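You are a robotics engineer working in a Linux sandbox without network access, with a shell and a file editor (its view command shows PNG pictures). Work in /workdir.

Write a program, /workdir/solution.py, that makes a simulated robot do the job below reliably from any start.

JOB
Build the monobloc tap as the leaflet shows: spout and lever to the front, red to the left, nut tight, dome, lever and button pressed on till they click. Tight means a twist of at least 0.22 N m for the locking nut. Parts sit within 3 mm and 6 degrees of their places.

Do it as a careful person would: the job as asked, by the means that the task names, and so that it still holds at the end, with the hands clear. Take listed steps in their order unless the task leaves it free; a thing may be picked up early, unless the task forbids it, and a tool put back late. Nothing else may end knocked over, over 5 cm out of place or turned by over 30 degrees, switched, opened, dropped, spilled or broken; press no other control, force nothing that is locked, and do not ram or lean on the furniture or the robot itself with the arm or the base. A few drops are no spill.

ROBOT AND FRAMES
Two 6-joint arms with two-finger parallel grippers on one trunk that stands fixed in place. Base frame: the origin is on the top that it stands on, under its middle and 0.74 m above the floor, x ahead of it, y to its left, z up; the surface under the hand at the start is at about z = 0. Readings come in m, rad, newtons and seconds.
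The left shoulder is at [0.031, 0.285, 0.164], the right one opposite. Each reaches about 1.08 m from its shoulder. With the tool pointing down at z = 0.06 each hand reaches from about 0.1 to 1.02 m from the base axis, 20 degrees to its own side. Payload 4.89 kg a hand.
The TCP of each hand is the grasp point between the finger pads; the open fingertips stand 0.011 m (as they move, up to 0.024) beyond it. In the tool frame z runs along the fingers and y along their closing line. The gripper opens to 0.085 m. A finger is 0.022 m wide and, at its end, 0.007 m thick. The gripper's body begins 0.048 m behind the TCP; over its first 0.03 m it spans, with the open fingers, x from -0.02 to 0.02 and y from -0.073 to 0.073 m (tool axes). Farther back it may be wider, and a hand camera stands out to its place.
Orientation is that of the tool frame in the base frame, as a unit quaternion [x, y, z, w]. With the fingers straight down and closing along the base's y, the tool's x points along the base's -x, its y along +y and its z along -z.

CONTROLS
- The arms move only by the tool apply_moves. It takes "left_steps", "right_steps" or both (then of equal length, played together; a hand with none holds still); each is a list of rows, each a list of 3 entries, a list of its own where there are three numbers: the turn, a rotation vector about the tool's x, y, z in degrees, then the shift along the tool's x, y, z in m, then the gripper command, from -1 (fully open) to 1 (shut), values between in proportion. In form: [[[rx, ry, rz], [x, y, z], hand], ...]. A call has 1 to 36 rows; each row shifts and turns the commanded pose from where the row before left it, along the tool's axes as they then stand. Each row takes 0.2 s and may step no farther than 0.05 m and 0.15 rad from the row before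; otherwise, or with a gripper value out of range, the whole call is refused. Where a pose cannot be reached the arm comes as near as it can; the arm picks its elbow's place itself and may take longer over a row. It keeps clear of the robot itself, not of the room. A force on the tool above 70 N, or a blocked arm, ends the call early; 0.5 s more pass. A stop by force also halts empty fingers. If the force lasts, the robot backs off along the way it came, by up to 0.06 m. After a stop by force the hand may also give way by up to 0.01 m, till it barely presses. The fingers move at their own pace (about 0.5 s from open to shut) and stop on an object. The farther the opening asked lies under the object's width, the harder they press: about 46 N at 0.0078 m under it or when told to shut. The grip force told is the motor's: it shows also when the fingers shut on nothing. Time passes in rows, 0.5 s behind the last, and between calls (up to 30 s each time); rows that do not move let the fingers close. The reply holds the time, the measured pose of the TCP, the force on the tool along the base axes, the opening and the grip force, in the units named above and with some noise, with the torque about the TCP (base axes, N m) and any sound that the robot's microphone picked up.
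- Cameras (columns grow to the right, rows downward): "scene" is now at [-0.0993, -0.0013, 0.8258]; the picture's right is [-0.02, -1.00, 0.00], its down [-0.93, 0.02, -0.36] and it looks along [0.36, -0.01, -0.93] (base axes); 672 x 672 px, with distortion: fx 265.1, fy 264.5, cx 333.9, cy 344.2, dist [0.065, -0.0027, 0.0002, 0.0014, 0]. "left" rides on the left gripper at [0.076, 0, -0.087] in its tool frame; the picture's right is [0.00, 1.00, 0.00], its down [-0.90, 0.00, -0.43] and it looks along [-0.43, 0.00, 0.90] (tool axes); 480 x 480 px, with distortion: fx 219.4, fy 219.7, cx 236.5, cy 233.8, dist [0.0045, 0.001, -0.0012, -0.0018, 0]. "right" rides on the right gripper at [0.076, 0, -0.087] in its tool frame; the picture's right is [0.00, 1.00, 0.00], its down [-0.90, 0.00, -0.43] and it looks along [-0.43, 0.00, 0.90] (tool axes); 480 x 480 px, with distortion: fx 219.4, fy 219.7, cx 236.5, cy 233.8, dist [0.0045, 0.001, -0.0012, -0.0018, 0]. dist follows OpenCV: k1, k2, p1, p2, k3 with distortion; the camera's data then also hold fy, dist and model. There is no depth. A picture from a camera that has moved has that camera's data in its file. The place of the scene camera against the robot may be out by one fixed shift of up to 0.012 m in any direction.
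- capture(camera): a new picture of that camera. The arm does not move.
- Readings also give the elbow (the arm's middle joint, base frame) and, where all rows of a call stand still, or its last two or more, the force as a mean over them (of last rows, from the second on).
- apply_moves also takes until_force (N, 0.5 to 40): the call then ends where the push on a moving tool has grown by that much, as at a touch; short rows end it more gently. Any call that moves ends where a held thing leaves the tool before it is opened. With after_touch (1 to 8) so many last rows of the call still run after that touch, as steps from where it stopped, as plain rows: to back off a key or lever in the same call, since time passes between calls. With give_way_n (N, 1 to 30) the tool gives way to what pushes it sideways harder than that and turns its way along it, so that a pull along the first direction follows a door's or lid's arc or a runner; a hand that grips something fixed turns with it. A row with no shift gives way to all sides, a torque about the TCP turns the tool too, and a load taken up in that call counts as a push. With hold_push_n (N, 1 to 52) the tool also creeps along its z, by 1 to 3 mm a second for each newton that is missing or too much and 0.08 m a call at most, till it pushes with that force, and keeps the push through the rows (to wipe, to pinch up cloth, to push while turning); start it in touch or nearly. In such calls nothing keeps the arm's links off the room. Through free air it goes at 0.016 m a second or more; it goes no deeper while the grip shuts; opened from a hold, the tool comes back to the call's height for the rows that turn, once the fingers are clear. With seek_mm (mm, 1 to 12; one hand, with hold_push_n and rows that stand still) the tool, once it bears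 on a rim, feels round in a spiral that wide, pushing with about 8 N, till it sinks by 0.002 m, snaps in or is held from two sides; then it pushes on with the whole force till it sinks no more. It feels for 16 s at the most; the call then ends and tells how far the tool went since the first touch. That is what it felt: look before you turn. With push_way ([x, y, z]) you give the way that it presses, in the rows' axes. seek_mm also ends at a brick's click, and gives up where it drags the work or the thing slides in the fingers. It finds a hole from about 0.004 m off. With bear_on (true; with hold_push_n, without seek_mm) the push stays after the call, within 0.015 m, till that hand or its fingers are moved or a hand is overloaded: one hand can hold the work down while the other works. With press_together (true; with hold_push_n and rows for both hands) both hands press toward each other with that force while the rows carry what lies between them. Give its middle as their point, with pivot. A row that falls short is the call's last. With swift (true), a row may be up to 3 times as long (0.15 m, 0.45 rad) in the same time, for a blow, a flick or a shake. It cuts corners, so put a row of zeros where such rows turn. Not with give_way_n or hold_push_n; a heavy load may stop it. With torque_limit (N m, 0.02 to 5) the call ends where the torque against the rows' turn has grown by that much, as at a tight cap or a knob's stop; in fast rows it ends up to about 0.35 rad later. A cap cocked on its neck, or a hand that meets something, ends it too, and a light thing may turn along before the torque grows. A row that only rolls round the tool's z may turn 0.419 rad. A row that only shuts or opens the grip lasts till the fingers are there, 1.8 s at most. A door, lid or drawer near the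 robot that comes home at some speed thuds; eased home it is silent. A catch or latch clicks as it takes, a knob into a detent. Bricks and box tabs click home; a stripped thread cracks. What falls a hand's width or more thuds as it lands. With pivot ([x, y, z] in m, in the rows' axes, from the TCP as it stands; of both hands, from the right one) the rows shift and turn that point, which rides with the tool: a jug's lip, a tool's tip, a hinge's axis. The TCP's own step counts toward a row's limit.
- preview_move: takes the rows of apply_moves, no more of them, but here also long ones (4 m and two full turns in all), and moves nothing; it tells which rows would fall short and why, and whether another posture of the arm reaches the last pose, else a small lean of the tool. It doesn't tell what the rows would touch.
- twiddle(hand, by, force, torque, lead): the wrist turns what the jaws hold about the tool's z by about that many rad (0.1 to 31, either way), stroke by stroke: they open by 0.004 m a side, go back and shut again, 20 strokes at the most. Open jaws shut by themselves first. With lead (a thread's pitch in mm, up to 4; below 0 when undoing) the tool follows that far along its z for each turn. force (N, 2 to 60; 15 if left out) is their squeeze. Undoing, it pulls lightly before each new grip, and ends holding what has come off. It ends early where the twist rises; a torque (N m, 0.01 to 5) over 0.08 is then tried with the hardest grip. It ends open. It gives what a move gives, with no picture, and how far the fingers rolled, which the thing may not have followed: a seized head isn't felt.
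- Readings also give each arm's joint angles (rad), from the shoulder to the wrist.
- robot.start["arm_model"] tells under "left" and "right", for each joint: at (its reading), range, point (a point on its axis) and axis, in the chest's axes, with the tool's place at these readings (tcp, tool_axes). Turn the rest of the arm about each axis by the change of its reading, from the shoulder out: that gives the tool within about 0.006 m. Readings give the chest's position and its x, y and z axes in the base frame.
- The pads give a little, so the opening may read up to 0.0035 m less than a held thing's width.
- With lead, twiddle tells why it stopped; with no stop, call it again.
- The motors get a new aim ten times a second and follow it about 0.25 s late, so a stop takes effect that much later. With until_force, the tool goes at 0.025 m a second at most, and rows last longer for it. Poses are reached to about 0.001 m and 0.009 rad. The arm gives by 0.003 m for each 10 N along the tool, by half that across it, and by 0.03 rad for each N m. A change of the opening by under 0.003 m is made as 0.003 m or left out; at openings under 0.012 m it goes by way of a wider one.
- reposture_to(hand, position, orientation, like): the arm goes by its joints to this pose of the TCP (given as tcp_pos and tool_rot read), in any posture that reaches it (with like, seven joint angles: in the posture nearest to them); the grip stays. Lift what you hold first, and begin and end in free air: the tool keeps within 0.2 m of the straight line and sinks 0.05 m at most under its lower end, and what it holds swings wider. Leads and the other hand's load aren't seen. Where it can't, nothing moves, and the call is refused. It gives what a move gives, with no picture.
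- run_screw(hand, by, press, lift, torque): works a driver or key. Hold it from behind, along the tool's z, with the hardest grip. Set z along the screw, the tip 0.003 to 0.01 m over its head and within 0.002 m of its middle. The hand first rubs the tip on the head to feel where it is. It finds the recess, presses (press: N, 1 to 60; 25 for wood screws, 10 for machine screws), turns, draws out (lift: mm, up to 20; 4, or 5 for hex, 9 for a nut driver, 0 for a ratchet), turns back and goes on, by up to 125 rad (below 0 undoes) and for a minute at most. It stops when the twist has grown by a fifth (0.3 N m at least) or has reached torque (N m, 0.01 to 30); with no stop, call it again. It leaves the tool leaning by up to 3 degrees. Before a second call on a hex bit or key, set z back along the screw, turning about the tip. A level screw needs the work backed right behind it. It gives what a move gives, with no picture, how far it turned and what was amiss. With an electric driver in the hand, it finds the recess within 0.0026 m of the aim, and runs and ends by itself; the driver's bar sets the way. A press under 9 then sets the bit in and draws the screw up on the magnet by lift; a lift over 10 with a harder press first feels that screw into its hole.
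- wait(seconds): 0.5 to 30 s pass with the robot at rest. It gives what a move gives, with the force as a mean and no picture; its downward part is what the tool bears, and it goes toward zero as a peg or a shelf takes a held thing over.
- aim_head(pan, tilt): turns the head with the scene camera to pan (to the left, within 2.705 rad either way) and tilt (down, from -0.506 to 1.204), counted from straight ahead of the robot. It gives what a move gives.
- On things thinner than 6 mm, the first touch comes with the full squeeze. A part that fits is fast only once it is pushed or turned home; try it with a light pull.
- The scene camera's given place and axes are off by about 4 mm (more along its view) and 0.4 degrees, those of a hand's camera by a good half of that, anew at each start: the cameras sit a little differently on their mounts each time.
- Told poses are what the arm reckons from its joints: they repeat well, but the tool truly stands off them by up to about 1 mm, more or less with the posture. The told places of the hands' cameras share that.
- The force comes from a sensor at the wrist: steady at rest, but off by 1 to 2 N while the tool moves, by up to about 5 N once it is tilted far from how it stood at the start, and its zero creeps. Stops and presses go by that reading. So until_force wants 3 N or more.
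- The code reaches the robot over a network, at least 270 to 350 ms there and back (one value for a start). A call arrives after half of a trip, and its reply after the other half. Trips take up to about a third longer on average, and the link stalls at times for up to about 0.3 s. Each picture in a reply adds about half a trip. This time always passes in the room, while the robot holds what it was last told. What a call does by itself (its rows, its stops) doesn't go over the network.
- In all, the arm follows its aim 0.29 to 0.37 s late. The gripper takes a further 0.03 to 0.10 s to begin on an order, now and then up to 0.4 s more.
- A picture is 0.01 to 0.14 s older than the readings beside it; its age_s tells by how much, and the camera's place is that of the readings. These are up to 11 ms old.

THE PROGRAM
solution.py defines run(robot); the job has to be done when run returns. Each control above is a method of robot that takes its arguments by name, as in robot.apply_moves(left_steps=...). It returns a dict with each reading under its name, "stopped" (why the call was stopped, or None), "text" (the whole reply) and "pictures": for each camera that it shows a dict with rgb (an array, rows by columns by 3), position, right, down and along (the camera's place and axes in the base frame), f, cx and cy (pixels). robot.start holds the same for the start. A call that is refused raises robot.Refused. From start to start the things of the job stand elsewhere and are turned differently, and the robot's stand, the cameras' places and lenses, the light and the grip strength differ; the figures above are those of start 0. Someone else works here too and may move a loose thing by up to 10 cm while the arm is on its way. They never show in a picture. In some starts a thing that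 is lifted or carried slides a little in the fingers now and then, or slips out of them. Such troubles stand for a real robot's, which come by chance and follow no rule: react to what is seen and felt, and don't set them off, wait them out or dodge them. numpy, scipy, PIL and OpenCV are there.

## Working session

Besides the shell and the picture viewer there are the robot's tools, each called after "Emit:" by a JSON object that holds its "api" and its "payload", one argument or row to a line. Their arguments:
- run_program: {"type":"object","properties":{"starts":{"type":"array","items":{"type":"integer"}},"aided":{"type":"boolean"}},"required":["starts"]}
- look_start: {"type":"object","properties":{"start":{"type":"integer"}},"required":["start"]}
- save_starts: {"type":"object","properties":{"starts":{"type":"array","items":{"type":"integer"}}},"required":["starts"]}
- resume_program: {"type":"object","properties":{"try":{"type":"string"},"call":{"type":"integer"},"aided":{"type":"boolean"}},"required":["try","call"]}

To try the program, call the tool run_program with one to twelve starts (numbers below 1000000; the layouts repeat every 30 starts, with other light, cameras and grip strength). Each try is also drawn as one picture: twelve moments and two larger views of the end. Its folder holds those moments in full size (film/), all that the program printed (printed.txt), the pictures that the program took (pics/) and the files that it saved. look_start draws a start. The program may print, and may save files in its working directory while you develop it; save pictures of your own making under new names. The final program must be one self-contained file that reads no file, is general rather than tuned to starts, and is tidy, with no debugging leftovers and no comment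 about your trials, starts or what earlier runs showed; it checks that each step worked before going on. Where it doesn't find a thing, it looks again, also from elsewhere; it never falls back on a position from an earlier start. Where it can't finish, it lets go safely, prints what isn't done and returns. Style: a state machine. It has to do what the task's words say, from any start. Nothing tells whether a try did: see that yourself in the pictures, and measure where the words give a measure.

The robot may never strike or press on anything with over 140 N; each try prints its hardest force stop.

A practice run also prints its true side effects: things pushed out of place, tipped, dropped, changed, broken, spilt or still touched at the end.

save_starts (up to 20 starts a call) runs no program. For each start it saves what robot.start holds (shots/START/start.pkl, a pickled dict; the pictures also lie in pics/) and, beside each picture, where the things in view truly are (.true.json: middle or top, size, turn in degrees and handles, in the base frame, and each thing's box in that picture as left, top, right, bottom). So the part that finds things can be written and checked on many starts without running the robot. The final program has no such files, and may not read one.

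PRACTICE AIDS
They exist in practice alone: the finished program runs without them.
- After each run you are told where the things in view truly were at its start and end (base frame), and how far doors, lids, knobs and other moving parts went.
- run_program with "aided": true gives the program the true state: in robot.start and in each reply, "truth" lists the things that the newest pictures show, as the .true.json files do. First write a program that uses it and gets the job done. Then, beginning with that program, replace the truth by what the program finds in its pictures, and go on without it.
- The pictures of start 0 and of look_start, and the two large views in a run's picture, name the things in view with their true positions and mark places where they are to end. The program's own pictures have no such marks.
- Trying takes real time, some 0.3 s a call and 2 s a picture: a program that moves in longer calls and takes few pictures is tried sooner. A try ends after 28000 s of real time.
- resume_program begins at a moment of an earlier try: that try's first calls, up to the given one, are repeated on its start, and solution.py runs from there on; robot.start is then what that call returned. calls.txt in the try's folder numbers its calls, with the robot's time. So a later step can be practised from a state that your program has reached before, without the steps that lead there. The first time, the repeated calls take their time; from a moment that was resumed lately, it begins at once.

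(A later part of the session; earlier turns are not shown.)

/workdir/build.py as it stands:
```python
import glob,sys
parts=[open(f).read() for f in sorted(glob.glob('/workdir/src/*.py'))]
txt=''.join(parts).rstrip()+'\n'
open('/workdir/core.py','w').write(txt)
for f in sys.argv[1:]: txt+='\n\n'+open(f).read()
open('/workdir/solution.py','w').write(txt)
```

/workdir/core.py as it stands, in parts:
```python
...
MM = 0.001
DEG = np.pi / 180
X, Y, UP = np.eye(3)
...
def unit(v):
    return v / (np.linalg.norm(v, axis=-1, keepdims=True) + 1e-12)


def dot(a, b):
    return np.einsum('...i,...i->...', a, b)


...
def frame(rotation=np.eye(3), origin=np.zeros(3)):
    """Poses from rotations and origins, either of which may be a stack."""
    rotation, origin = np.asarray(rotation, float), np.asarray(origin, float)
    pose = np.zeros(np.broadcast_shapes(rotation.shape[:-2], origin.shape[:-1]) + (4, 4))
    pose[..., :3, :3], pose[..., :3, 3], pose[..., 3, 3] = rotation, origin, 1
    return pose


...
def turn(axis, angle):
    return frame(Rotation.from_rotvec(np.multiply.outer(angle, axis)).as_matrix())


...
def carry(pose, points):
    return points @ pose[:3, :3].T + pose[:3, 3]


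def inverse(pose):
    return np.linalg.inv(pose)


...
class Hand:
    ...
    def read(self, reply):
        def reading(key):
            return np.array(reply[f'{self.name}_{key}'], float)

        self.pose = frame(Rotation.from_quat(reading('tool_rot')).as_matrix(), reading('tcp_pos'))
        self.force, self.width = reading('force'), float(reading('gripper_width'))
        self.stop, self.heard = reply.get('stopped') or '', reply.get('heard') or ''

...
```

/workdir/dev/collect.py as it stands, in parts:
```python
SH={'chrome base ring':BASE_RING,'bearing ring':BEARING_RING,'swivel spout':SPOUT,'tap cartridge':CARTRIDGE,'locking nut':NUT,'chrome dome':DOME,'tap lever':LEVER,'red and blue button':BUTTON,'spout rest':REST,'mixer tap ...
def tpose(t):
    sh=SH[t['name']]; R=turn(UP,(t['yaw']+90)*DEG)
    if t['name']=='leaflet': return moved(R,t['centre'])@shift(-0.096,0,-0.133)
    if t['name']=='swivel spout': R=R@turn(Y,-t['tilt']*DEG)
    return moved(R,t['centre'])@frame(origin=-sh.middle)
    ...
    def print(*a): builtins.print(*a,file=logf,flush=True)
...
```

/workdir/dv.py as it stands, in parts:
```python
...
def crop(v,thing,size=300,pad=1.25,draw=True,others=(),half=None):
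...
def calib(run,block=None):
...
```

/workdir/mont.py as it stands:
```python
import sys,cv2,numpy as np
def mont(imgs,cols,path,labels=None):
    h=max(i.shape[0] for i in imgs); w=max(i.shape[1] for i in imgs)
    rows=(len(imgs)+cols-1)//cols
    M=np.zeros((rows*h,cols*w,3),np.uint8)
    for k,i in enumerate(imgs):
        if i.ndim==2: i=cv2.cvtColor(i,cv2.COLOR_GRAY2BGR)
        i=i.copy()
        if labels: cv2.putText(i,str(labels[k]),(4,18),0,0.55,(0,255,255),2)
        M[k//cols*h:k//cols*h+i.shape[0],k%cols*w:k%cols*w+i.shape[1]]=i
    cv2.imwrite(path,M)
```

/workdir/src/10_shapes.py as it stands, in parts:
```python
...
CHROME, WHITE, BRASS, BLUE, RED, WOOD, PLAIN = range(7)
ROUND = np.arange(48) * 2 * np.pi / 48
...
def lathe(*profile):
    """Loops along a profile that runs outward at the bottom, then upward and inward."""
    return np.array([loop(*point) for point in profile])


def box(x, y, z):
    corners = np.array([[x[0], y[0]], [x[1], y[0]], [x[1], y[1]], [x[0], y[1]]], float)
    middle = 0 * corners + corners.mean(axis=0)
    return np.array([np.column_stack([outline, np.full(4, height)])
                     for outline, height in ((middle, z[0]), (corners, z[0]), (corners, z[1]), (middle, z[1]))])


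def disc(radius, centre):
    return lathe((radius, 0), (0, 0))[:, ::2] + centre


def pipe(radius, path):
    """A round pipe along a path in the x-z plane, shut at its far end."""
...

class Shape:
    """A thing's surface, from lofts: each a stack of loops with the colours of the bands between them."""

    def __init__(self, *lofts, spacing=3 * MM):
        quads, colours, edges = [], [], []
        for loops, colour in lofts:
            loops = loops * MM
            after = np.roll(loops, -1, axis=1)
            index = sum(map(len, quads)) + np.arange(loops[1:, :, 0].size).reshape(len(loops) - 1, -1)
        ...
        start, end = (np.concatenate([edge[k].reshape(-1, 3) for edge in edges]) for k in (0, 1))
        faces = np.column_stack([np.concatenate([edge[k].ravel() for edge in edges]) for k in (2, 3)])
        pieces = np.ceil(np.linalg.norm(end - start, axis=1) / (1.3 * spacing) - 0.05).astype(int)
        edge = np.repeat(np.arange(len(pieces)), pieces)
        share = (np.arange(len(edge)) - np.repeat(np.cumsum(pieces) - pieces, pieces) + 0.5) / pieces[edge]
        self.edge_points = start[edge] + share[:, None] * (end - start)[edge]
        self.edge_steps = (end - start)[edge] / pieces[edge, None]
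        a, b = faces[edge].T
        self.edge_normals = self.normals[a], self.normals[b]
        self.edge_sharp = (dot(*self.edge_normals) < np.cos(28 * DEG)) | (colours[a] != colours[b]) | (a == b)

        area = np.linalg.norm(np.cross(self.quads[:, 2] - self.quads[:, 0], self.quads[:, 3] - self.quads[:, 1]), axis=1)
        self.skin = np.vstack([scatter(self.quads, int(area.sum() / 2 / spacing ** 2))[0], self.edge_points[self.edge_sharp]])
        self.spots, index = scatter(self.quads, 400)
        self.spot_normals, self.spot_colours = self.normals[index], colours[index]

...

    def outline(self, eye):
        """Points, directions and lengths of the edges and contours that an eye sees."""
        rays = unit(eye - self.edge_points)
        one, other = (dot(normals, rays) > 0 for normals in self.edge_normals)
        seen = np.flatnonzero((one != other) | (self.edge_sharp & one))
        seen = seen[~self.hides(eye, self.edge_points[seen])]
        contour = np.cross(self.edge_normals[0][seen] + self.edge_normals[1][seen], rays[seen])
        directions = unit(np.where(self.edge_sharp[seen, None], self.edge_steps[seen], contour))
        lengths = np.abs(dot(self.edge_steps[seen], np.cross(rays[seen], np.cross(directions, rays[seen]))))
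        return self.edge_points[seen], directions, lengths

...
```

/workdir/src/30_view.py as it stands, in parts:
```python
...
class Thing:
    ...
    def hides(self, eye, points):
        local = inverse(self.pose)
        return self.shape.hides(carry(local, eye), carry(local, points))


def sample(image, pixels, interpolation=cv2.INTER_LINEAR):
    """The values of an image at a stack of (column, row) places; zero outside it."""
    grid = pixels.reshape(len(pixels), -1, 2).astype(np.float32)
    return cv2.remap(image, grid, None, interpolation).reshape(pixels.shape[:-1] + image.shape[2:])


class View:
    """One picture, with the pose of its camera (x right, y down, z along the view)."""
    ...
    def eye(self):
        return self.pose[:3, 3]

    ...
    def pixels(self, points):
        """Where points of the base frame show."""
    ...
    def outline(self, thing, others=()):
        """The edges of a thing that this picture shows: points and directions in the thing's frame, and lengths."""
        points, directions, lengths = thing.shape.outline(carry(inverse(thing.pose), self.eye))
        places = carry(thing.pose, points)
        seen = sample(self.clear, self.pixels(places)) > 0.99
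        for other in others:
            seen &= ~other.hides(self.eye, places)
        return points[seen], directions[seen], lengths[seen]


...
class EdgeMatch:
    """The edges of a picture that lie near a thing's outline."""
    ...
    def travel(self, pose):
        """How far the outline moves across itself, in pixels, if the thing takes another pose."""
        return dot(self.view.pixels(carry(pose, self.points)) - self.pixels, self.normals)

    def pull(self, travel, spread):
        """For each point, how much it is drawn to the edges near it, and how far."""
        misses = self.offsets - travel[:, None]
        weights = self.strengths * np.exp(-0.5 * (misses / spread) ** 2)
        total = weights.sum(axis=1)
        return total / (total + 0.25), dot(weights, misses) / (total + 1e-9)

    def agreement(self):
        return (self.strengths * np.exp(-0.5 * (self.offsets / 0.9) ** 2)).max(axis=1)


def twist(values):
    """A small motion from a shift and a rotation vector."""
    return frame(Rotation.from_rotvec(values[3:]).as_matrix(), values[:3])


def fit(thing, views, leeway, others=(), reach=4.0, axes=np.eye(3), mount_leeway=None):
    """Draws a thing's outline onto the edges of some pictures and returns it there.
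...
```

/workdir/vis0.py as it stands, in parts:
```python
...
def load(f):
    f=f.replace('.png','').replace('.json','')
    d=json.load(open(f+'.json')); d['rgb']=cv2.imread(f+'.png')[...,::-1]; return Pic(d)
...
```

```bash
cd /workdir && cat > dev/mkset.py <<'E'
import sys; sys.path.insert(0,'/workdir')
from dv import *
D={}
for run in sorted(glob.glob('runs/01[67]_*')):
    P,out=calib(run)
    things=json.load(open(run+'/things.json'))
    D[run]=dict(P=P,mount={c:out[c][0] for c in out},block=out['right'][1].pose,things=things)
    print(run,[ (out[c][1].pose[:2,3]/MM).round(1).tolist() for c in out],[(Rotation.from_matrix(out[c][0][:3,:3]).as_rotvec()/DEG).round(2).tolist() for c in out])
pickle.dump(D,open('set.pkl','wb'))
E
python3 dev/mkset.py; cat >> dv.py <<'E'
def closeups(D,name):
    """(run, truth, [views])"""
    for run,d in D.items():
        for t in d['things']:
            if t['name']!=name: continue
            V=[View(p,d['mount'][c],w) for l,c,p,w in d['P'] if l==name.replace(' ','_')]
            c=np.array(t['centre']); V=[v for v in V if np.linalg.norm(v.pixels(c)-[240,180])<80]
            if V: yield run,t,V
E
python3 - <<'E'
from dv import *
D=pickle.load(open('set.pkl','rb'))
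ims=[]
for name in ('chrome base ring','chrome dome','locking nut','tap cartridge','red and blue button'):
    k=0
    for run,t,V in list(closeups(D,name))[3:7]:
        th=fit(Thing(SH[name],tpose(t)),V,[.002,.002,0,0,0,.02],reach=2)
        v=V[-1]
        ims+=[crop(v,th,250,1.0,draw=False)]
        if k%2==0: ims+=[crop(v,th,250,1.0)]
        k+=1
mont(ims,6,'v/a.png')
E
```

```text
runs/016_start0 [[379.3, -134.9], [380.7, -134.9]] [[0.58, -0.24, -0.09], [0.67, -0.19, -0.05]]
runs/016_start1 [[380.1, -35.2], [379.6, -34.4]] [[0.62, -0.06, -0.03], [0.46, -0.06, -0.02]]
runs/016_start3 [[279.7, 15.2], [279.9, 16.1]] [[0.56, 0.01, -0.05], [0.52, 0.07, 0.05]]
runs/017_start10 [[379.8, 65.1], [380.3, 64.7]] [[0.41, -0.05, -0.03], [0.86, -0.08, 0.08]]
runs/017_start12 [[278.9, -34.5], [280.1, -34.8]] [[0.07, -0.04, -0.0], [0.21, -0.02, -0.04]]
runs/017_start15 [[279.7, -84.6], [279.7, -85.3]] [[0.66, -0.05, -0.01], [0.37, 0.11, 0.05]]
runs/017_start18 [[380.2, -134.9], [381.2, -135.1]] [[0.46, 0.12, -0.02], [0.59, 0.2, 0.05]]
runs/017_start21 [[280.8, -34.8], [279.3, -35.1]] [[0.67, -0.04, -0.02], [0.53, 0.17, 0.12]]
runs/017_start27 [[379.8, -135.6], [380.6, -134.9]] [[0.62, 0.33, 0.18], [0.83, -0.06, -0.01]]
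runs/017_start29 [[380.3, -135.0], [380.3, -134.2]] [[0.41, 0.09, 0.09], [0.35, 0.02, 0.06]]
runs/017_start5 [[379.5, -35.2], [380.2, -35.5]] [[0.45, 0.04, -0.03], [0.63, 0.12, 0.09]]
```

View /workdir/v/a.png

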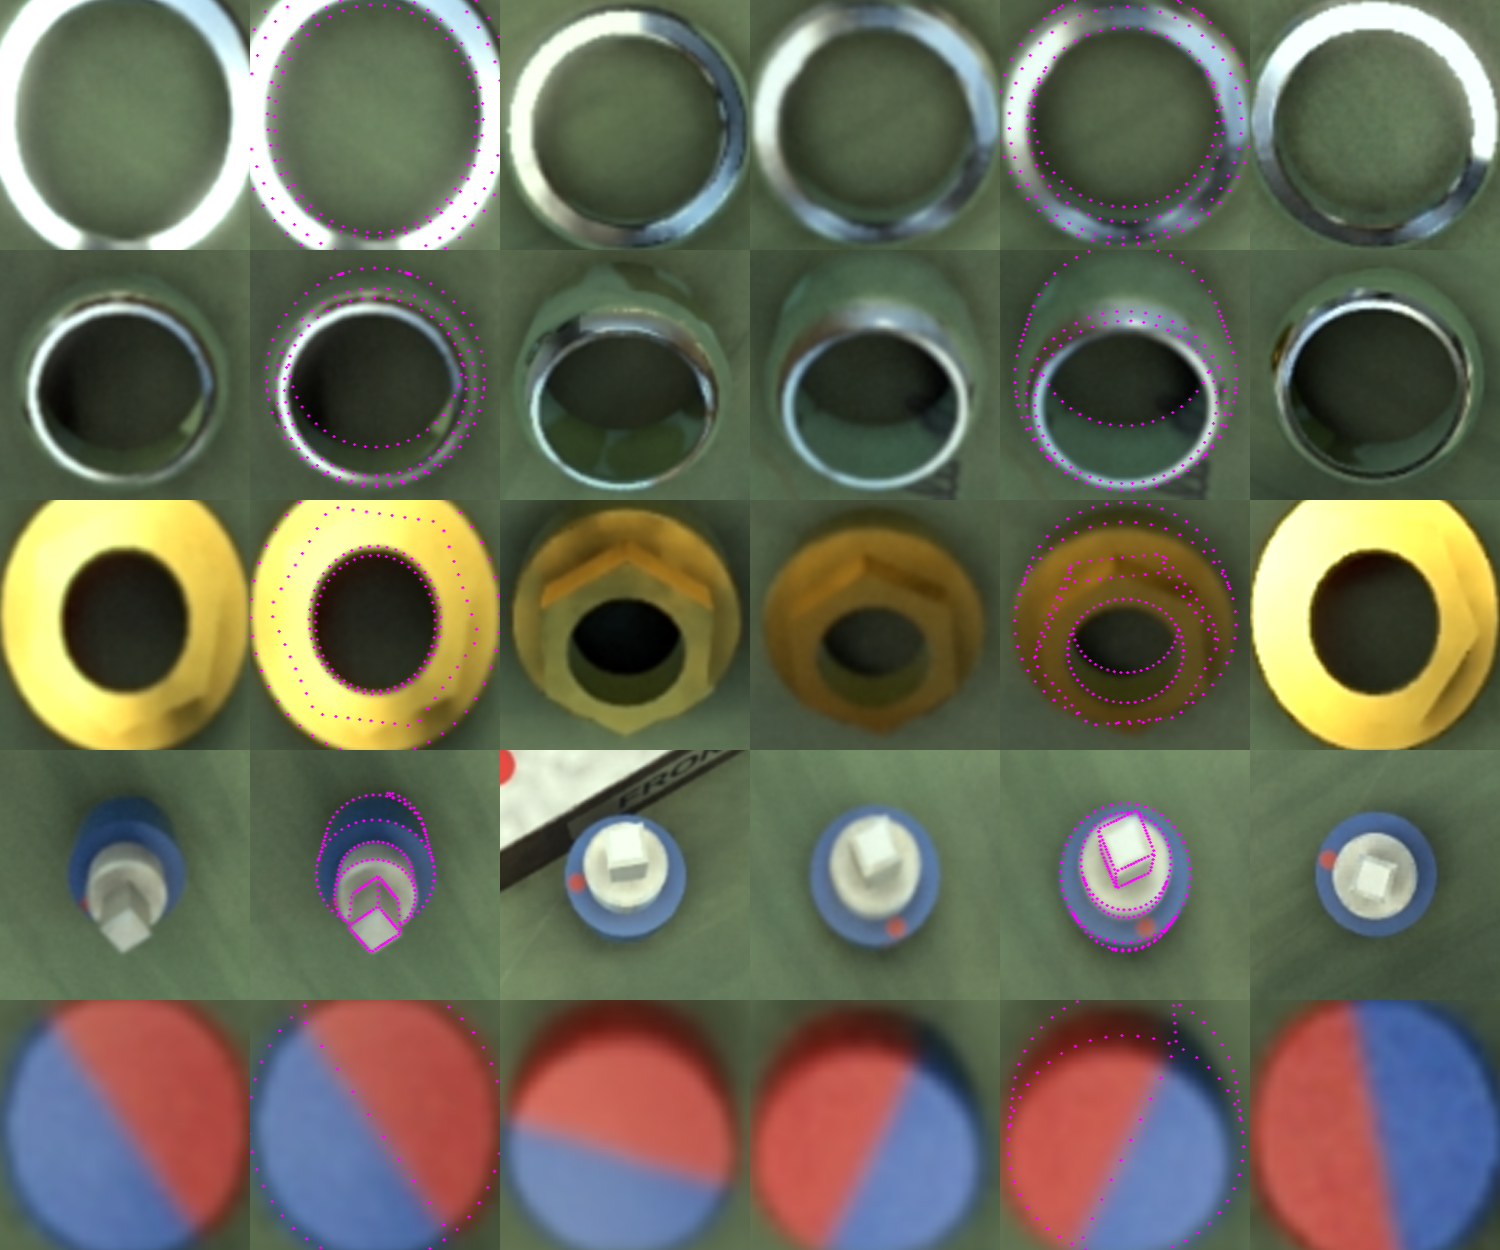

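```bash
cd /workdir && python3 - <<'E'
from dv import *
D=pickle.load(open('set.pkl','rb'))
ims=[]
for name,sel in (('tap lever',(0,3,5,8)),('swivel spout',(2,3,5,7))):
    C=list(closeups(D,name))
    for k in sel:
        run,t,V=C[k]
        th=fit(Thing(SH[name],tpose(t)),V,[.001,.001,0,0,0,.01],reach=2)
        v=V[-1]
        ims+=[crop(v,th,375,1.0,draw=False),crop(v,th,375,1.0)]
mont(ims,4,'v/a.png')
E
```

```text
(no output)
```

View /workdir/v/a.png

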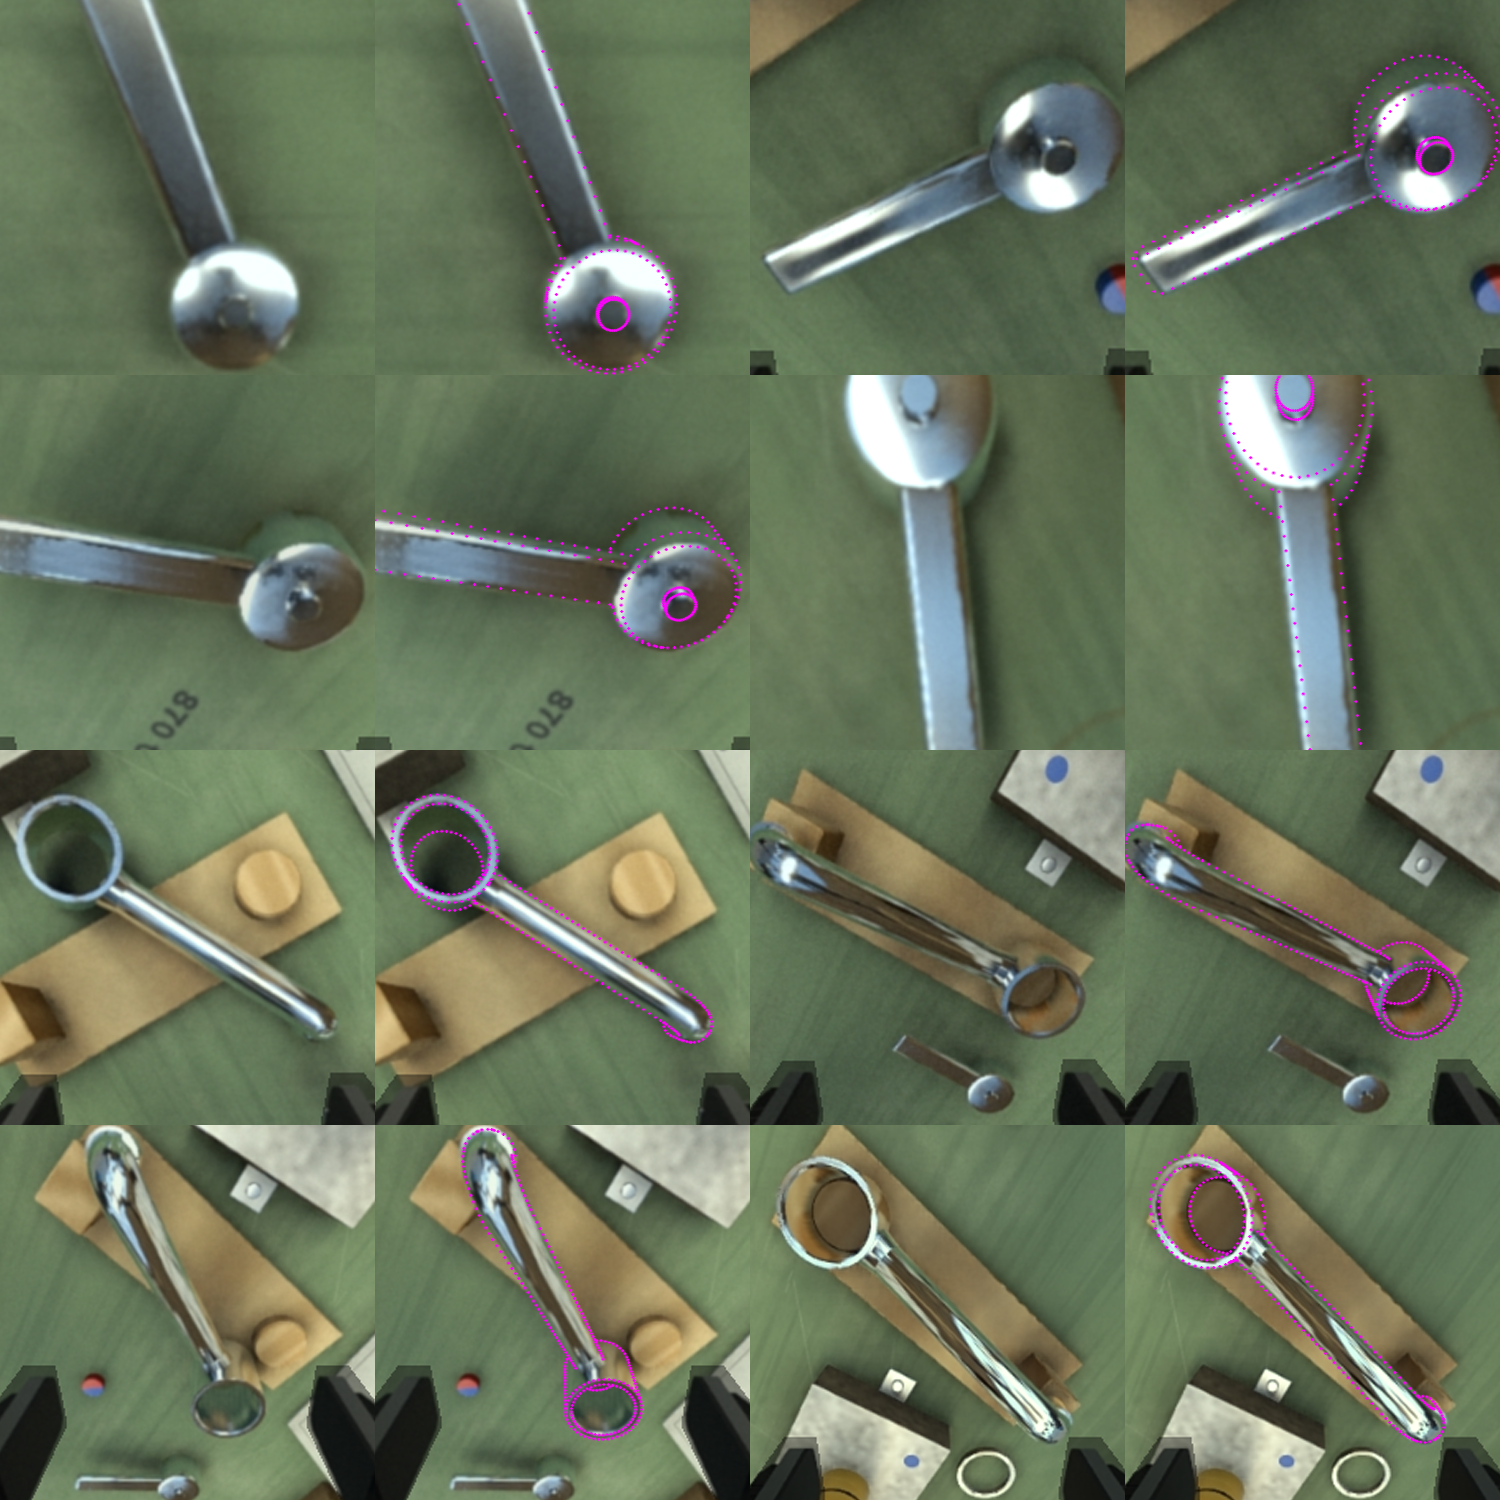

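```bash
cd /workdir && python3 - <<'E'
s=open('/workdir/src/10_shapes.py').read()
s=s.replace("""        self.edge_normals = self.normals[a], self.normals[b]
""","""        self.edge_normals, self.edge_colours = (self.normals[a], self.normals[b]), (colours[a], colours[b])
""")
a=s.index("    def outline(self, eye):")
s=s[:a]+'''    def outline(self, eye, up):
        """Points, directions and weights (lengths, less where chrome mirrors the mat) of the edges that an eye sees."""
        rays = unit(eye - self.edge_points)
        facing = [dot(normals, rays) > 0 for normals in self.edge_normals]
        showing = [faces & ~mirrors_mat(colours, normals, rays, up)
                   for faces, colours, normals in zip(facing, self.edge_colours, self.edge_normals)]
        rim = (facing[0] != facing[1]) | (self.edge_sharp & facing[0])
        seen = np.flatnonzero(rim | (showing[0] != showing[1]))
        seen = seen[~self.hides(eye, self.edge_points[seen])]
        rays, steps = rays[seen], self.edge_steps[seen]
        contour = np.cross(self.edge_normals[0][seen] + self.edge_normals[1][seen], rays)
        directions = unit(np.where((rim & ~self.edge_sharp)[seen, None], contour, steps))
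        lengths = np.abs(dot(steps, np.cross(rays, np.cross(directions, rays))))
        return self.edge_points[seen], directions, lengths * np.where((showing[0] | showing[1])[seen], 1, 0.3)

    def face(self, eye, up):
        """Points and colours of the surface that an eye sees, and how squarely it sees them."""
        rays = unit(eye - self.spots)
        facing = dot(self.spot_normals, rays)
        seen = np.flatnonzero((facing > 0.2) & ~mirrors_mat(self.spot_colours, self.spot_normals, rays, up))
        seen = seen[~self.hides(eye, self.spots[seen])]
        return self.spots[seen], self.spot_colours[seen], facing[seen]


'''
s=s.replace('''class Shape:''','''def mirrors_mat(colours, normals, rays, up):
    """Where chrome throws the look down to the bench, so that it hardly stands out from it."""
    return (colours == CHROME) & (2 * dot(normals, rays) * (normals @ up) - rays @ up < -0.15)


class Shape:''')
open('/workdir/src/10_shapes.py','w').write(s)
s=open('/workdir/src/30_view.py').read()
s=s.replace("thing.shape.outline(carry(inverse(thing.pose), self.eye))","thing.shape.outline(carry(inverse(thing.pose), self.eye), thing.pose[2, :3])")
open('/workdir/src/30_view.py','w').write(s)
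E
python3 build.py dev/collect.py
cat > dev/bundle.py <<'E'
import sys; sys.path.insert(0,'/workdir')
from dv import *
np.set_printoptions(precision=2,suppress=True,linewidth=200)
def block(hx=55,hy=75,top=38,dx=-35,dy=52,dr=5.5,r=21,zc=131.5,rt=19.5,zt=133,rb=18,fl=100):
    return Shape((box((-hx,hx),(-hy,hy),(0,top)),[PLAIN,PLAIN,WHITE]),(disc(dr,(dx,dy,top+.2)),RED),(disc(dr,(dx,-dy,top+.2)),BLUE),(lathe((r,top),(r,zc),(rt,zt),(rb,zt),(rb,fl),(0,fl)),BRASS))
def base(ri=21.5,ro=28.5,zs=7,zt=10): return Shape((lathe((ri,0),(ro,0),(ro,zs),(ri,zt),(ri,0)),CHROME))
def bear(ri=21.5,ro=25.5,h=8): return Shape((lathe((ri,0),(ro,0),(ro,h),(ri,h),(ri,0)),WHITE))
def cart(r=17.5,zs=34,rc=11,zc=48,a=4.5,zt=66,dy=14.5,dr=2.5,flat=11,fh=6):
    foot=lathe((0,0),(r,0),(r,fh)); foot[...,0]=np.minimum(foot[...,0],flat)
    return Shape((np.vstack([foot,lathe((r,fh),(r,zs),(rc,zs),(rc,zc),(a,zc,4),(a,zt,4),(0,zt))]),[BLUE]*5+[WHITE]*4),(disc(dr,(0,dy,zs+.2)),RED))
def nut(r=23.5,zs=15,a=16,zh=15,zt=26,rh=11.5,zi=13):
    return Shape((lathe((21.5,0),(r,0),(r,zs),(a,zh,6),(a,zt,6),(rh,zt),(rh,zi),(21.5,zi),(21.5,0)),BRASS))
def dome(r=26.5,z1=22,r2=25,z2=30,r3=22.5,zt=35,r4=20.5,ri=24.5):
    return Shape((lathe((ri,0),(r,0),(r,z1),(r2,z2),(r3,zt),(r4,zt),(ri,z1),(ri,0)),CHROME))
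def lever(r=20,rs=19,zs=22,zt=26,rp=4.5,zp=30,w=6.5,L=93,z0=18,sl=15.5,t=3.5):
    h=box((-L,-14),(-w,w),(-t,t)); h[...,2]+=z0-h[...,0]*sl/100
    return Shape((lathe((0,12),(16,12),(16,0),(r,0),(rs,zs),(rp,zt),(rp,zp),(0,zp)),CHROME),(h,CHROME))
def button(r=9,h=9): return Shape((lathe((0,5),(4.5,5),(4.5,0),(r,0),(r,h),(0,h)),[np.where(ROUND<np.pi-.01,RED,BLUE)]),spacing=1.5*MM)
def spout(ri=21.5,ro=25.5,h=50,z0=25,z1=41.5,z2=60,cx=146,cz=62,R=20,ze=52,rt=10.3):
    bend=np.linspace(-25,90,9)*DEG
    path=[(-24,z0),(-60,z1),(-100,z2),*zip(-cx-R*np.sin(bend),cz+R*np.cos(bend)),(-cx-R,ze)]
    return Shape((lathe((ri,0),(ro,0),(ro,h),(ri,h),(ri,0)),CHROME),(pipe(rt,path),CHROME))
def rest(hx=113,hy=36,t=9,p0=-101,p1=-71,pw=15,ph=61,gx=80,gr=17.5,gh=25):
    return Shape((box((-hx,hx),(-hy,hy),(0,t)),WOOD),(box((p0,p1),(-pw,pw),(t,ph)),WOOD),(lathe((gr,t),(gr,gh),(0,gh))+(gx,0,0),WOOD),spacing=5*MM)
import inspect
FN={'block':block,'chrome base ring':base,'bearing ring':bear,'tap cartridge':cart,'locking nut':nut,'chrome dome':dome,'tap lever':lever,'red and blue button':button,'swivel spout':spout,'spout rest':rest}
DIM={k:{p.name:float(p.default) for p in inspect.signature(f).parameters.values()} for k,f in FN.items()}
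FIX={('chrome base ring','zt'),('bearing ring','h'),('tap cartridge','zt'),('locking nut','zt'),('chrome dome','zt'),('red and blue button','h'),('swivel spout','h')}
if __name__=='__main__':
  D=pickle.load(open('set.pkl','rb'))
  keys=[(k,n) for k in DIM for n in DIM[k] if (k,n) not in FIX]; K={k:i for i,k in enumerate(keys)}
  d0=np.array([DIM[k][n] for k,n in keys]); d=d0.copy()
  R={}
  for run,r in D.items():
    V=[(l,c,View(p,r['mount'][c],w)) for l,c,p,w in r['P'] if l not in('scene','survey')]
    objs=[['block',r['block']]]+[[t['name'],tpose(t)@turn(UP,30*DEG if 'nut' in t['name'] else 0)] for t in r['things'] if t['name'] in FN]
    for o in objs:
        if o[0] not in('swivel spout',): o[1][2,3]=0
    R[run]=dict(V=V,objs=objs,m={c:np.concatenate([r['mount'][c][:3,3],Rotation.from_matrix(r['mount'][c][:3,:3]).as_rotvec()]) for c in r['mount']})
  for it,spread in enumerate((1.5,1.2,1.0,0.8,0.7,0.7,0.7,0.7)):
    mk=lambda k,dd: FN[k](**{**DIM[k],**{n:dd[K[k,n]] for n in DIM[k] if (k,n) in K}})
    S={k:mk(k,d) for k in FN}; dS={}
    for (k,n),i in K.items():
        for e in(1e-3,-1e-3):
            dd=d.copy(); dd[i]+=e; s=mk(k,dd)
            if s.edge_points.shape==S[k].edge_points.shape: dS[k,n]=(s.edge_points-S[k].edge_points)/e; break
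    T={k:cKDTree(S[k].edge_points) for k in S}
    Hd=np.eye(len(d))/3**2; gd=-(d-d0)/3**2; back={}; sc={k:[] for k in FN}
    for run,r in R.items():
        n=12+6*len(r['objs']); H=np.zeros((n+len(d),)*2); g=np.zeros(n+len(d))
        for ci,c in enumerate(('left','right')):
            H[range(6*ci,6*ci+6),range(6*ci,6*ci+6)]=1/(MOUNT*1.5)**2; g[6*ci:6*ci+6]=-r['m'][c]/(MOUNT*1.5)**2
        TH=[Thing(S[k],p) for k,p in r['objs']]
        for oi,(k,p) in enumerate(r['objs']):
            lee=np.array([.003,.003,1e-6,1e-6,1e-6,.05]) if k!='swivel spout' else np.array([.003,.003,.0003,.003,.003,.03])
            H[range(12+6*oi,18+6*oi),range(12+6*oi,18+6*oi)]=1/lee**2
            for l,c,v in r['V']:
                v.pose=v.told@twist(r['m'][c]); th=TH[oi]
                dist=np.linalg.norm(th.middle-v.eye); px=v.pixels(th.middle)
                if dist>(0.33 if k in('block','swivel spout','spout rest') else 0.28) or np.abs(px-[240,170]).max()>170: continue
                m=EdgeMatch(v,th,[t for t in TH if t is not th and np.linalg.norm(t.middle-th.middle)<.15],3.0)
                if len(m.points)<30: continue
                a=m.agreement()@m.lengths/m.lengths.sum(); sc[k].append(a)
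                if a<0.3: continue
                w,miss=m.pull(np.zeros(len(m.points)),spread); w=w*m.lengths/(20*MM)/spread**2
                cols=[];idx=[]; ci=0 if c=='left' else 1; piv=frame(origin=th.middle)
                for j,e in enumerate(np.eye(6)*1e-5):
                    cols.append(m.travel(piv@twist(e)@inverse(piv)@p)/1e-5); idx.append(12+6*oi+j)
                    v.pose=v.told@twist(r['m'][c]+e); cols.append(m.travel(p)/1e-5); idx.append(6*ci+j); v.pose=v.told@twist(r['m'][c])
                ii=T[k].query(m.points)[1]
                for nme in DIM[k]:
                    if (k,nme) in dS:
                        cols.append(dot(v.pixels(carry(p,m.points+dS[k,nme][ii]*.01))-m.pixels,m.normals)/.01); idx.append(n+K[k,nme])
                J=np.array(cols).T; H[np.ix_(idx,idx)]+=J.T*w@J; g[idx]+=J.T@(w*miss)
        A=np.linalg.inv(H[:n,:n]); Hd+=H[n:,n:]-H[n:,:n]@A@H[:n,n:]; gd+=g[n:]-H[n:,:n]@A@g[:n]; back[run]=(A,H[:n,n:],g[:n],TH)
    dd=np.linalg.solve(Hd,gd)*1.5; d=d+dd
    for run,r in R.items():
        A,B,g,TH=back[run]; x=A@(g*1.3-B@dd)
        r['m']['left']+=x[:6]; r['m']['right']+=x[6:12]
        for oi,o in enumerate(r['objs']):
            piv=frame(origin=TH[oi].middle); o[1]=piv@twist(x[12+6*oi:18+6*oi])@inverse(piv)@o[1]
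    print(it,{k[-6:]:round(float(np.median(v)),2) for k,v in sc.items()})
  for k in FN: print(k,{n:round(float(d[K[k,n]]),2) for n in DIM[k] if (k,n) in K})
  M=np.array([r['m'][c] for r in R.values() for c in r['m']])/([MM]*3+[DEG]*3); print(M.mean(0),M.std(0))
  for run,r in R.items():
    D[run]['mount']={c:twist(r['m'][c]) for c in r['m']}; D[run]['objs']=r['objs']; D[run]['block']=r['objs'][0][1]
  print(np.array([r['objs'][0][1][:2,3]/MM for r in R.values()]).tolist().__repr__()[:0],np.array([r['objs'][0][1][:2,3]/MM for r in R.values()]).T)
  pickle.dump(D,open('set2.pkl','wb'))
E
time python3 dev/bundle.py
```

```text
0 {'block': 0.68, 'e ring': 0.47, 'g ring': 0.52, 'tridge': 0.46, 'ng nut': 0.44, 'e dome': 0.46, ' lever': 0.44, 'button': 0.54, ' spout': 0.45, 't rest': 0.46}
1 {'block': 0.73, 'e ring': 0.6, 'g ring': 0.68, 'tridge': 0.6, 'ng nut': 0.68, 'e dome': 0.49, ' lever': 0.57, 'button': 0.74, ' spout': 0.51, 't rest': 0.58}
2 {'block': 0.73, 'e ring': 0.62, 'g ring': 0.72, 'tridge': 0.63, 'ng nut': 0.71, 'e dome': 0.54, ' lever': 0.64, 'button': 0.76, ' spout': 0.54, 't rest': 0.62}
3 {'block': 0.73, 'e ring': 0.63, 'g ring': 0.73, 'tridge': 0.64, 'ng nut': 0.71, 'e dome': 0.56, ' lever': 0.66, 'button': 0.77, ' spout': 0.58, 't rest': 0.64}
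4 {'block': 0.74, 'e ring': 0.63, 'g ring': 0.73, 'tridge': 0.65, 'ng nut': 0.71, 'e dome': 0.57, ' lever': 0.66, 'button': 0.77, ' spout': 0.58, 't rest': 0.66}
5 {'block': 0.75, 'e ring': 0.63, 'g ring': 0.73, 'tridge': 0.65, 'ng nut': 0.71, 'e dome': 0.57, ' lever': 0.67, 'button': 0.78, ' spout': 0.59, 't rest': 0.67}
6 {'block': 0.75, 'e ring': 0.62, 'g ring': 0.73, 'tridge': 0.65, 'ng nut': 0.71, 'e dome': 0.56, ' lever': 0.68, 'button': 0.78, ' spout': 0.6, 't rest': 0.67}
7 {'block': 0.75, 'e ring': 0.62, 'g ring': 0.73, 'tridge': 0.65, 'ng nut': 0.71, 'e dome': 0.59, ' lever': 0.68, 'button': 0.78, ' spout': 0.6, 't rest': 0.67}
block {'hx': 55.05, 'hy': 75.08, 'top': 38.17, 'dx': -34.03, 'dy': 51.96, 'dr': 5.76, 'r': 20.88, 'zc': 128.67, 'rt': 19.02, 'zt': 130.81, 'rb': 18.79, 'fl': 96.77}
chrome base ring {'ri': 21.72, 'ro': 27.72, 'zs': 7.43}
bearing ring {'ri': 21.5, 'ro': 25.51}
tap cartridge {'r': 17.35, 'zs': 33.49, 'rc': 11.07, 'zc': 47.24, 'a': 4.44, 'dy': 14.23, 'dr': 2.46, 'flat': 9.03, 'fh': 3.01}
locking nut {'r': 23.24, 'zs': 14.91, 'a': 16.0, 'zh': 15.27, 'rh': 11.37, 'zi': 13.34}
chrome dome {'r': 26.34, 'z1': 19.96, 'r2': 22.72, 'z2': 30.21, 'r3': 20.94, 'r4': 20.64, 'ri': 24.74}
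tap lever {'r': 19.62, 'rs': 18.64, 'zs': 25.1, 'zt': 24.28, 'rp': 4.12, 'zp': 30.46, 'w': 6.8, 'L': 89.65, 'z0': 18.96, 'sl': 17.99, 't': 0.4}
red and blue button {'r': 8.6}
swivel spout {'ri': 22.14, 'ro': 25.31, 'z0': 24.41, 'z1': 40.16, 'z2': 57.68, 'cx': 151.57, 'cz': 64.85, 'R': 15.22, 'ze': 50.42, 'rt': 9.76}
spout rest {'hx': 112.76, 'hy': 35.75, 't': 8.34, 'p0': -103.93, 'p1': -72.06, 'pw': 17.72, 'ph': 60.14, 'gx': 76.57, 'gr': 18.74, 'gh': 22.02}
[ 0.07 -0.44  0.58 -0.05  0.   -0.03] [1.38 1.61 3.24 0.16 0.16 0.11]
 [[ 379.97  379.97  279.74  379.98  279.28  279.56  380.57  279.88  380.18  380.32  379.82]
 [-134.72  -34.93   15.49   64.95  -34.5   -85.04 -134.98  -35.19 -135.28 -134.52  -35.25]]
real	0m31.883s
user	0m27.256s
sys	0m3.019s
```

```bash
cd /workdir && cat > src/15_models.py <<'E'
def cartridge_shape():
    foot = lathe((0, 0), (17.4, 0), (17.4, 4))
    foot[..., 0] = np.minimum(foot[..., 0], 10)
    body = lathe((17.4, 4), (17.4, 33.5), (11, 33.5), (11, 47.3), (4.5, 47.3, 4), (4.5, 66, 4), (0, 66))
    return Shape((np.vstack([foot, body]), [BLUE] * 5 + [WHITE] * 4), (disc(2.5, (0, 14.2, 33.7)), RED))


def lever_shape():
    hub = lathe((0, 12), (16, 12), (16, 0), (19.7, 0), (18.7, 25), (4.1, 25), (4.1, 30.5), (0, 30.5))
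    handle = box((-90, -14), (-6.8, 6.8), (-5, 0))
    handle[..., 2] += 19.4 - 0.18 * handle[..., 0]
    return Shape((hub, CHROME), (handle, CHROME))


def spout_shape():
    bend = np.linspace(-25, 90, 9) * DEG
    path = [(-24, 24.4), (-60, 40.2), (-100, 57.7), *zip(-151.5 - 15 * np.sin(bend), 65 + 15 * np.cos(bend)), (-166.5, 51)]
    return Shape((lathe((22, 0), (25.4, 0), (25.4, 50), (22, 50), (22, 0)), CHROME), (pipe(10, path), CHROME))


# Each part stands on its origin as it does on the finished tap: the front is -x and the left is +y.
BASE_RING = Shape((lathe((21.7, 0), (28.2, 0), (27.7, 7.4), (21.7, 10), (21.7, 0)), CHROME))
BEARING_RING = Shape((lathe((21.5, 0), (25.5, 0), (25.5, 8), (21.5, 8), (21.5, 0)), WHITE))
SPOUT = spout_shape()
CARTRIDGE = cartridge_shape()
NUT = Shape((lathe((21.5, 0), (23.3, 0), (23.3, 15), (16, 15, 6), (16, 26, 6), (11.4, 26), (11.4, 13.3), (21.5, 13.3),
                   (21.5, 0)), BRASS))
DOME = Shape((lathe((24.7, 0), (26.4, 0), (26.4, 20), (22.8, 30.2), (20.8, 35), (24.7, 20), (24.7, 0)), CHROME))
LEVER = lever_shape()
BUTTON = Shape((lathe((0, 5), (4.3, 5), (4.3, 0), (8.7, 0), (8.7, 9), (0, 9)), [np.where(ROUND < np.pi - 0.01, RED, BLUE)]),
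               spacing=1.5 * MM)
BLOCK = Shape((box((-55, 55), (-75, 75), (0, 38)), [PLAIN, PLAIN, WHITE]),
              (disc(5.8, (-34, 52, 38.3)), RED), (disc(5.8, (-34, -52, 38.3)), BLUE),
              (lathe((20.9, 38), (20.9, 128.7), (18.9, 130.8), (18.8, 97), (0, 97)), BRASS))
REST = Shape((box((-113, 113), (-36, 36), (0, 8.5)), WOOD), (box((-104, -72), (-17.5, 17.5), (8.5, 60)), WOOD),
             (lathe((18.7, 8.5), (18.7, 22), (0, 22)) + (76.5, 0, 0), WOOD), spacing=5 * MM)
CARTON = Shape((box((-65, 65), (-150, 150), (0, 70)), WOOD), spacing=10 * MM)
LEAFLET = Shape((box((0, 2), (-210, 210), (0, 300)) @ turn(Y, 28 * DEG)[:3, :3].T, WHITE), spacing=10 * MM)


E
python3 build.py dev/collect.py; cat >> dv.py <<'E'
def objs(d):
    out=[('block',Thing(BLOCK,d['block']))]+[(k,Thing(SH[k],p)) for k,p in d['objs'][1:]]
    return out+[(t['name'],Thing(SH[t['name']],tpose(t))) for t in d['things'] if t['name'] in('leaflet','mixer tap carton')]
def views(d,pred=lambda l:True):
    return [(l,View(p,d['mount'].get(c,np.eye(4)),w)) for l,c,p,w in d['P'] if pred(l)]
E
python3 - <<'E'
from dv import *
D=pickle.load(open('set2.pkl','rb'))
S={k:[] for k in range(8)}; rng=np.random.default_rng(0)
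for run,d in D.items():
    O=objs(d); moved_=run.endswith(('10','15','27'))
    for l,v in views(d,lambda l:l!='scene'):
        for k,th in O:
            if k=='leaflet' or np.linalg.norm(th.middle-v.eye)>.4 or (moved_ and k!='block'): continue
            p,c,f=th.shape.face(carry(inverse(th.pose),v.eye),th.pose[2,:3]); P=carry(th.pose,p); uv=v.pixels(P); ok=(sample(v.clear,uv)>.99)&(f>.5)
            for _,o in O:
                if o is not th: ok&=~o.hides(v.eye,P)
            col=sample(v.rgb,uv)
            for cc in range(7): S[cc].append(col[ok&(c==cc)])
        P=np.c_[rng.uniform(.15,.5,300),rng.uniform(-.5,.5,300),np.zeros(300)]; uv=v.pixels(P); ok=(sample(v.clear,uv)>.99)&(P[:,0]>.2)
        for _,o in O: ok&=~o.hides(v.eye,P)
        S[7].append(sample(v.rgb,uv)[ok])
names='chrome white brass blue red wood plain mat'.split(); cols=[(255,255,0),(255,255,255),(0,200,255),(255,80,0),(0,0,255),(40,90,160),(128,0,128),(0,255,0)]
A=np.zeros((600,600,3),np.uint8); B=A.copy()
for k in (0,5,2,3,4,1,7):
    c=np.vstack(S[k])+8; c=c[rng.permutation(len(c))[:2500]]; a=np.log(c[:,0]/c[:,1]); b=np.log(c[:,2]/c[:,1]); L=np.log(c.mean(1)/98)
    print(names[k],len(c),*[np.percentile(x,[2,10,50,90,98]).round(2) for x in (a,b,L)])
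    for x,y,z in zip(a,b,L):
        cv2.circle(A,(int(250+x*300),int(250-y*250)),1,cols[k],-1); cv2.circle(B,(int(300+z*250),int(300-(x+y)*250)),1,cols[k],-1)
cv2.line(A,(250,0),(250,600),(90,90,90));cv2.line(A,(0,250),(600,250),(90,90,90));cv2.line(B,(300,0),(300,600),(90,90,90));cv2.line(B,(0,300),(600,300),(90,90,90))
mont([A,B],2,'v/a.png',['x=log R/G  y=log B/G','x=logL y=a+b'])
E
```

```text
Traceback (most recent call last):
  File "<stdin>", line 9, in <module>
  File "/workdir/core.py", line 380, in sample
    grid = pixels.reshape(len(pixels), -1, 2).astype(np.float32)
           ~~~~~~~~~~~~~~^^^^^^^^^^^^^^^^^^^^
ValueError: cannot reshape array of size 0 into shape (0,newaxis,2)
```

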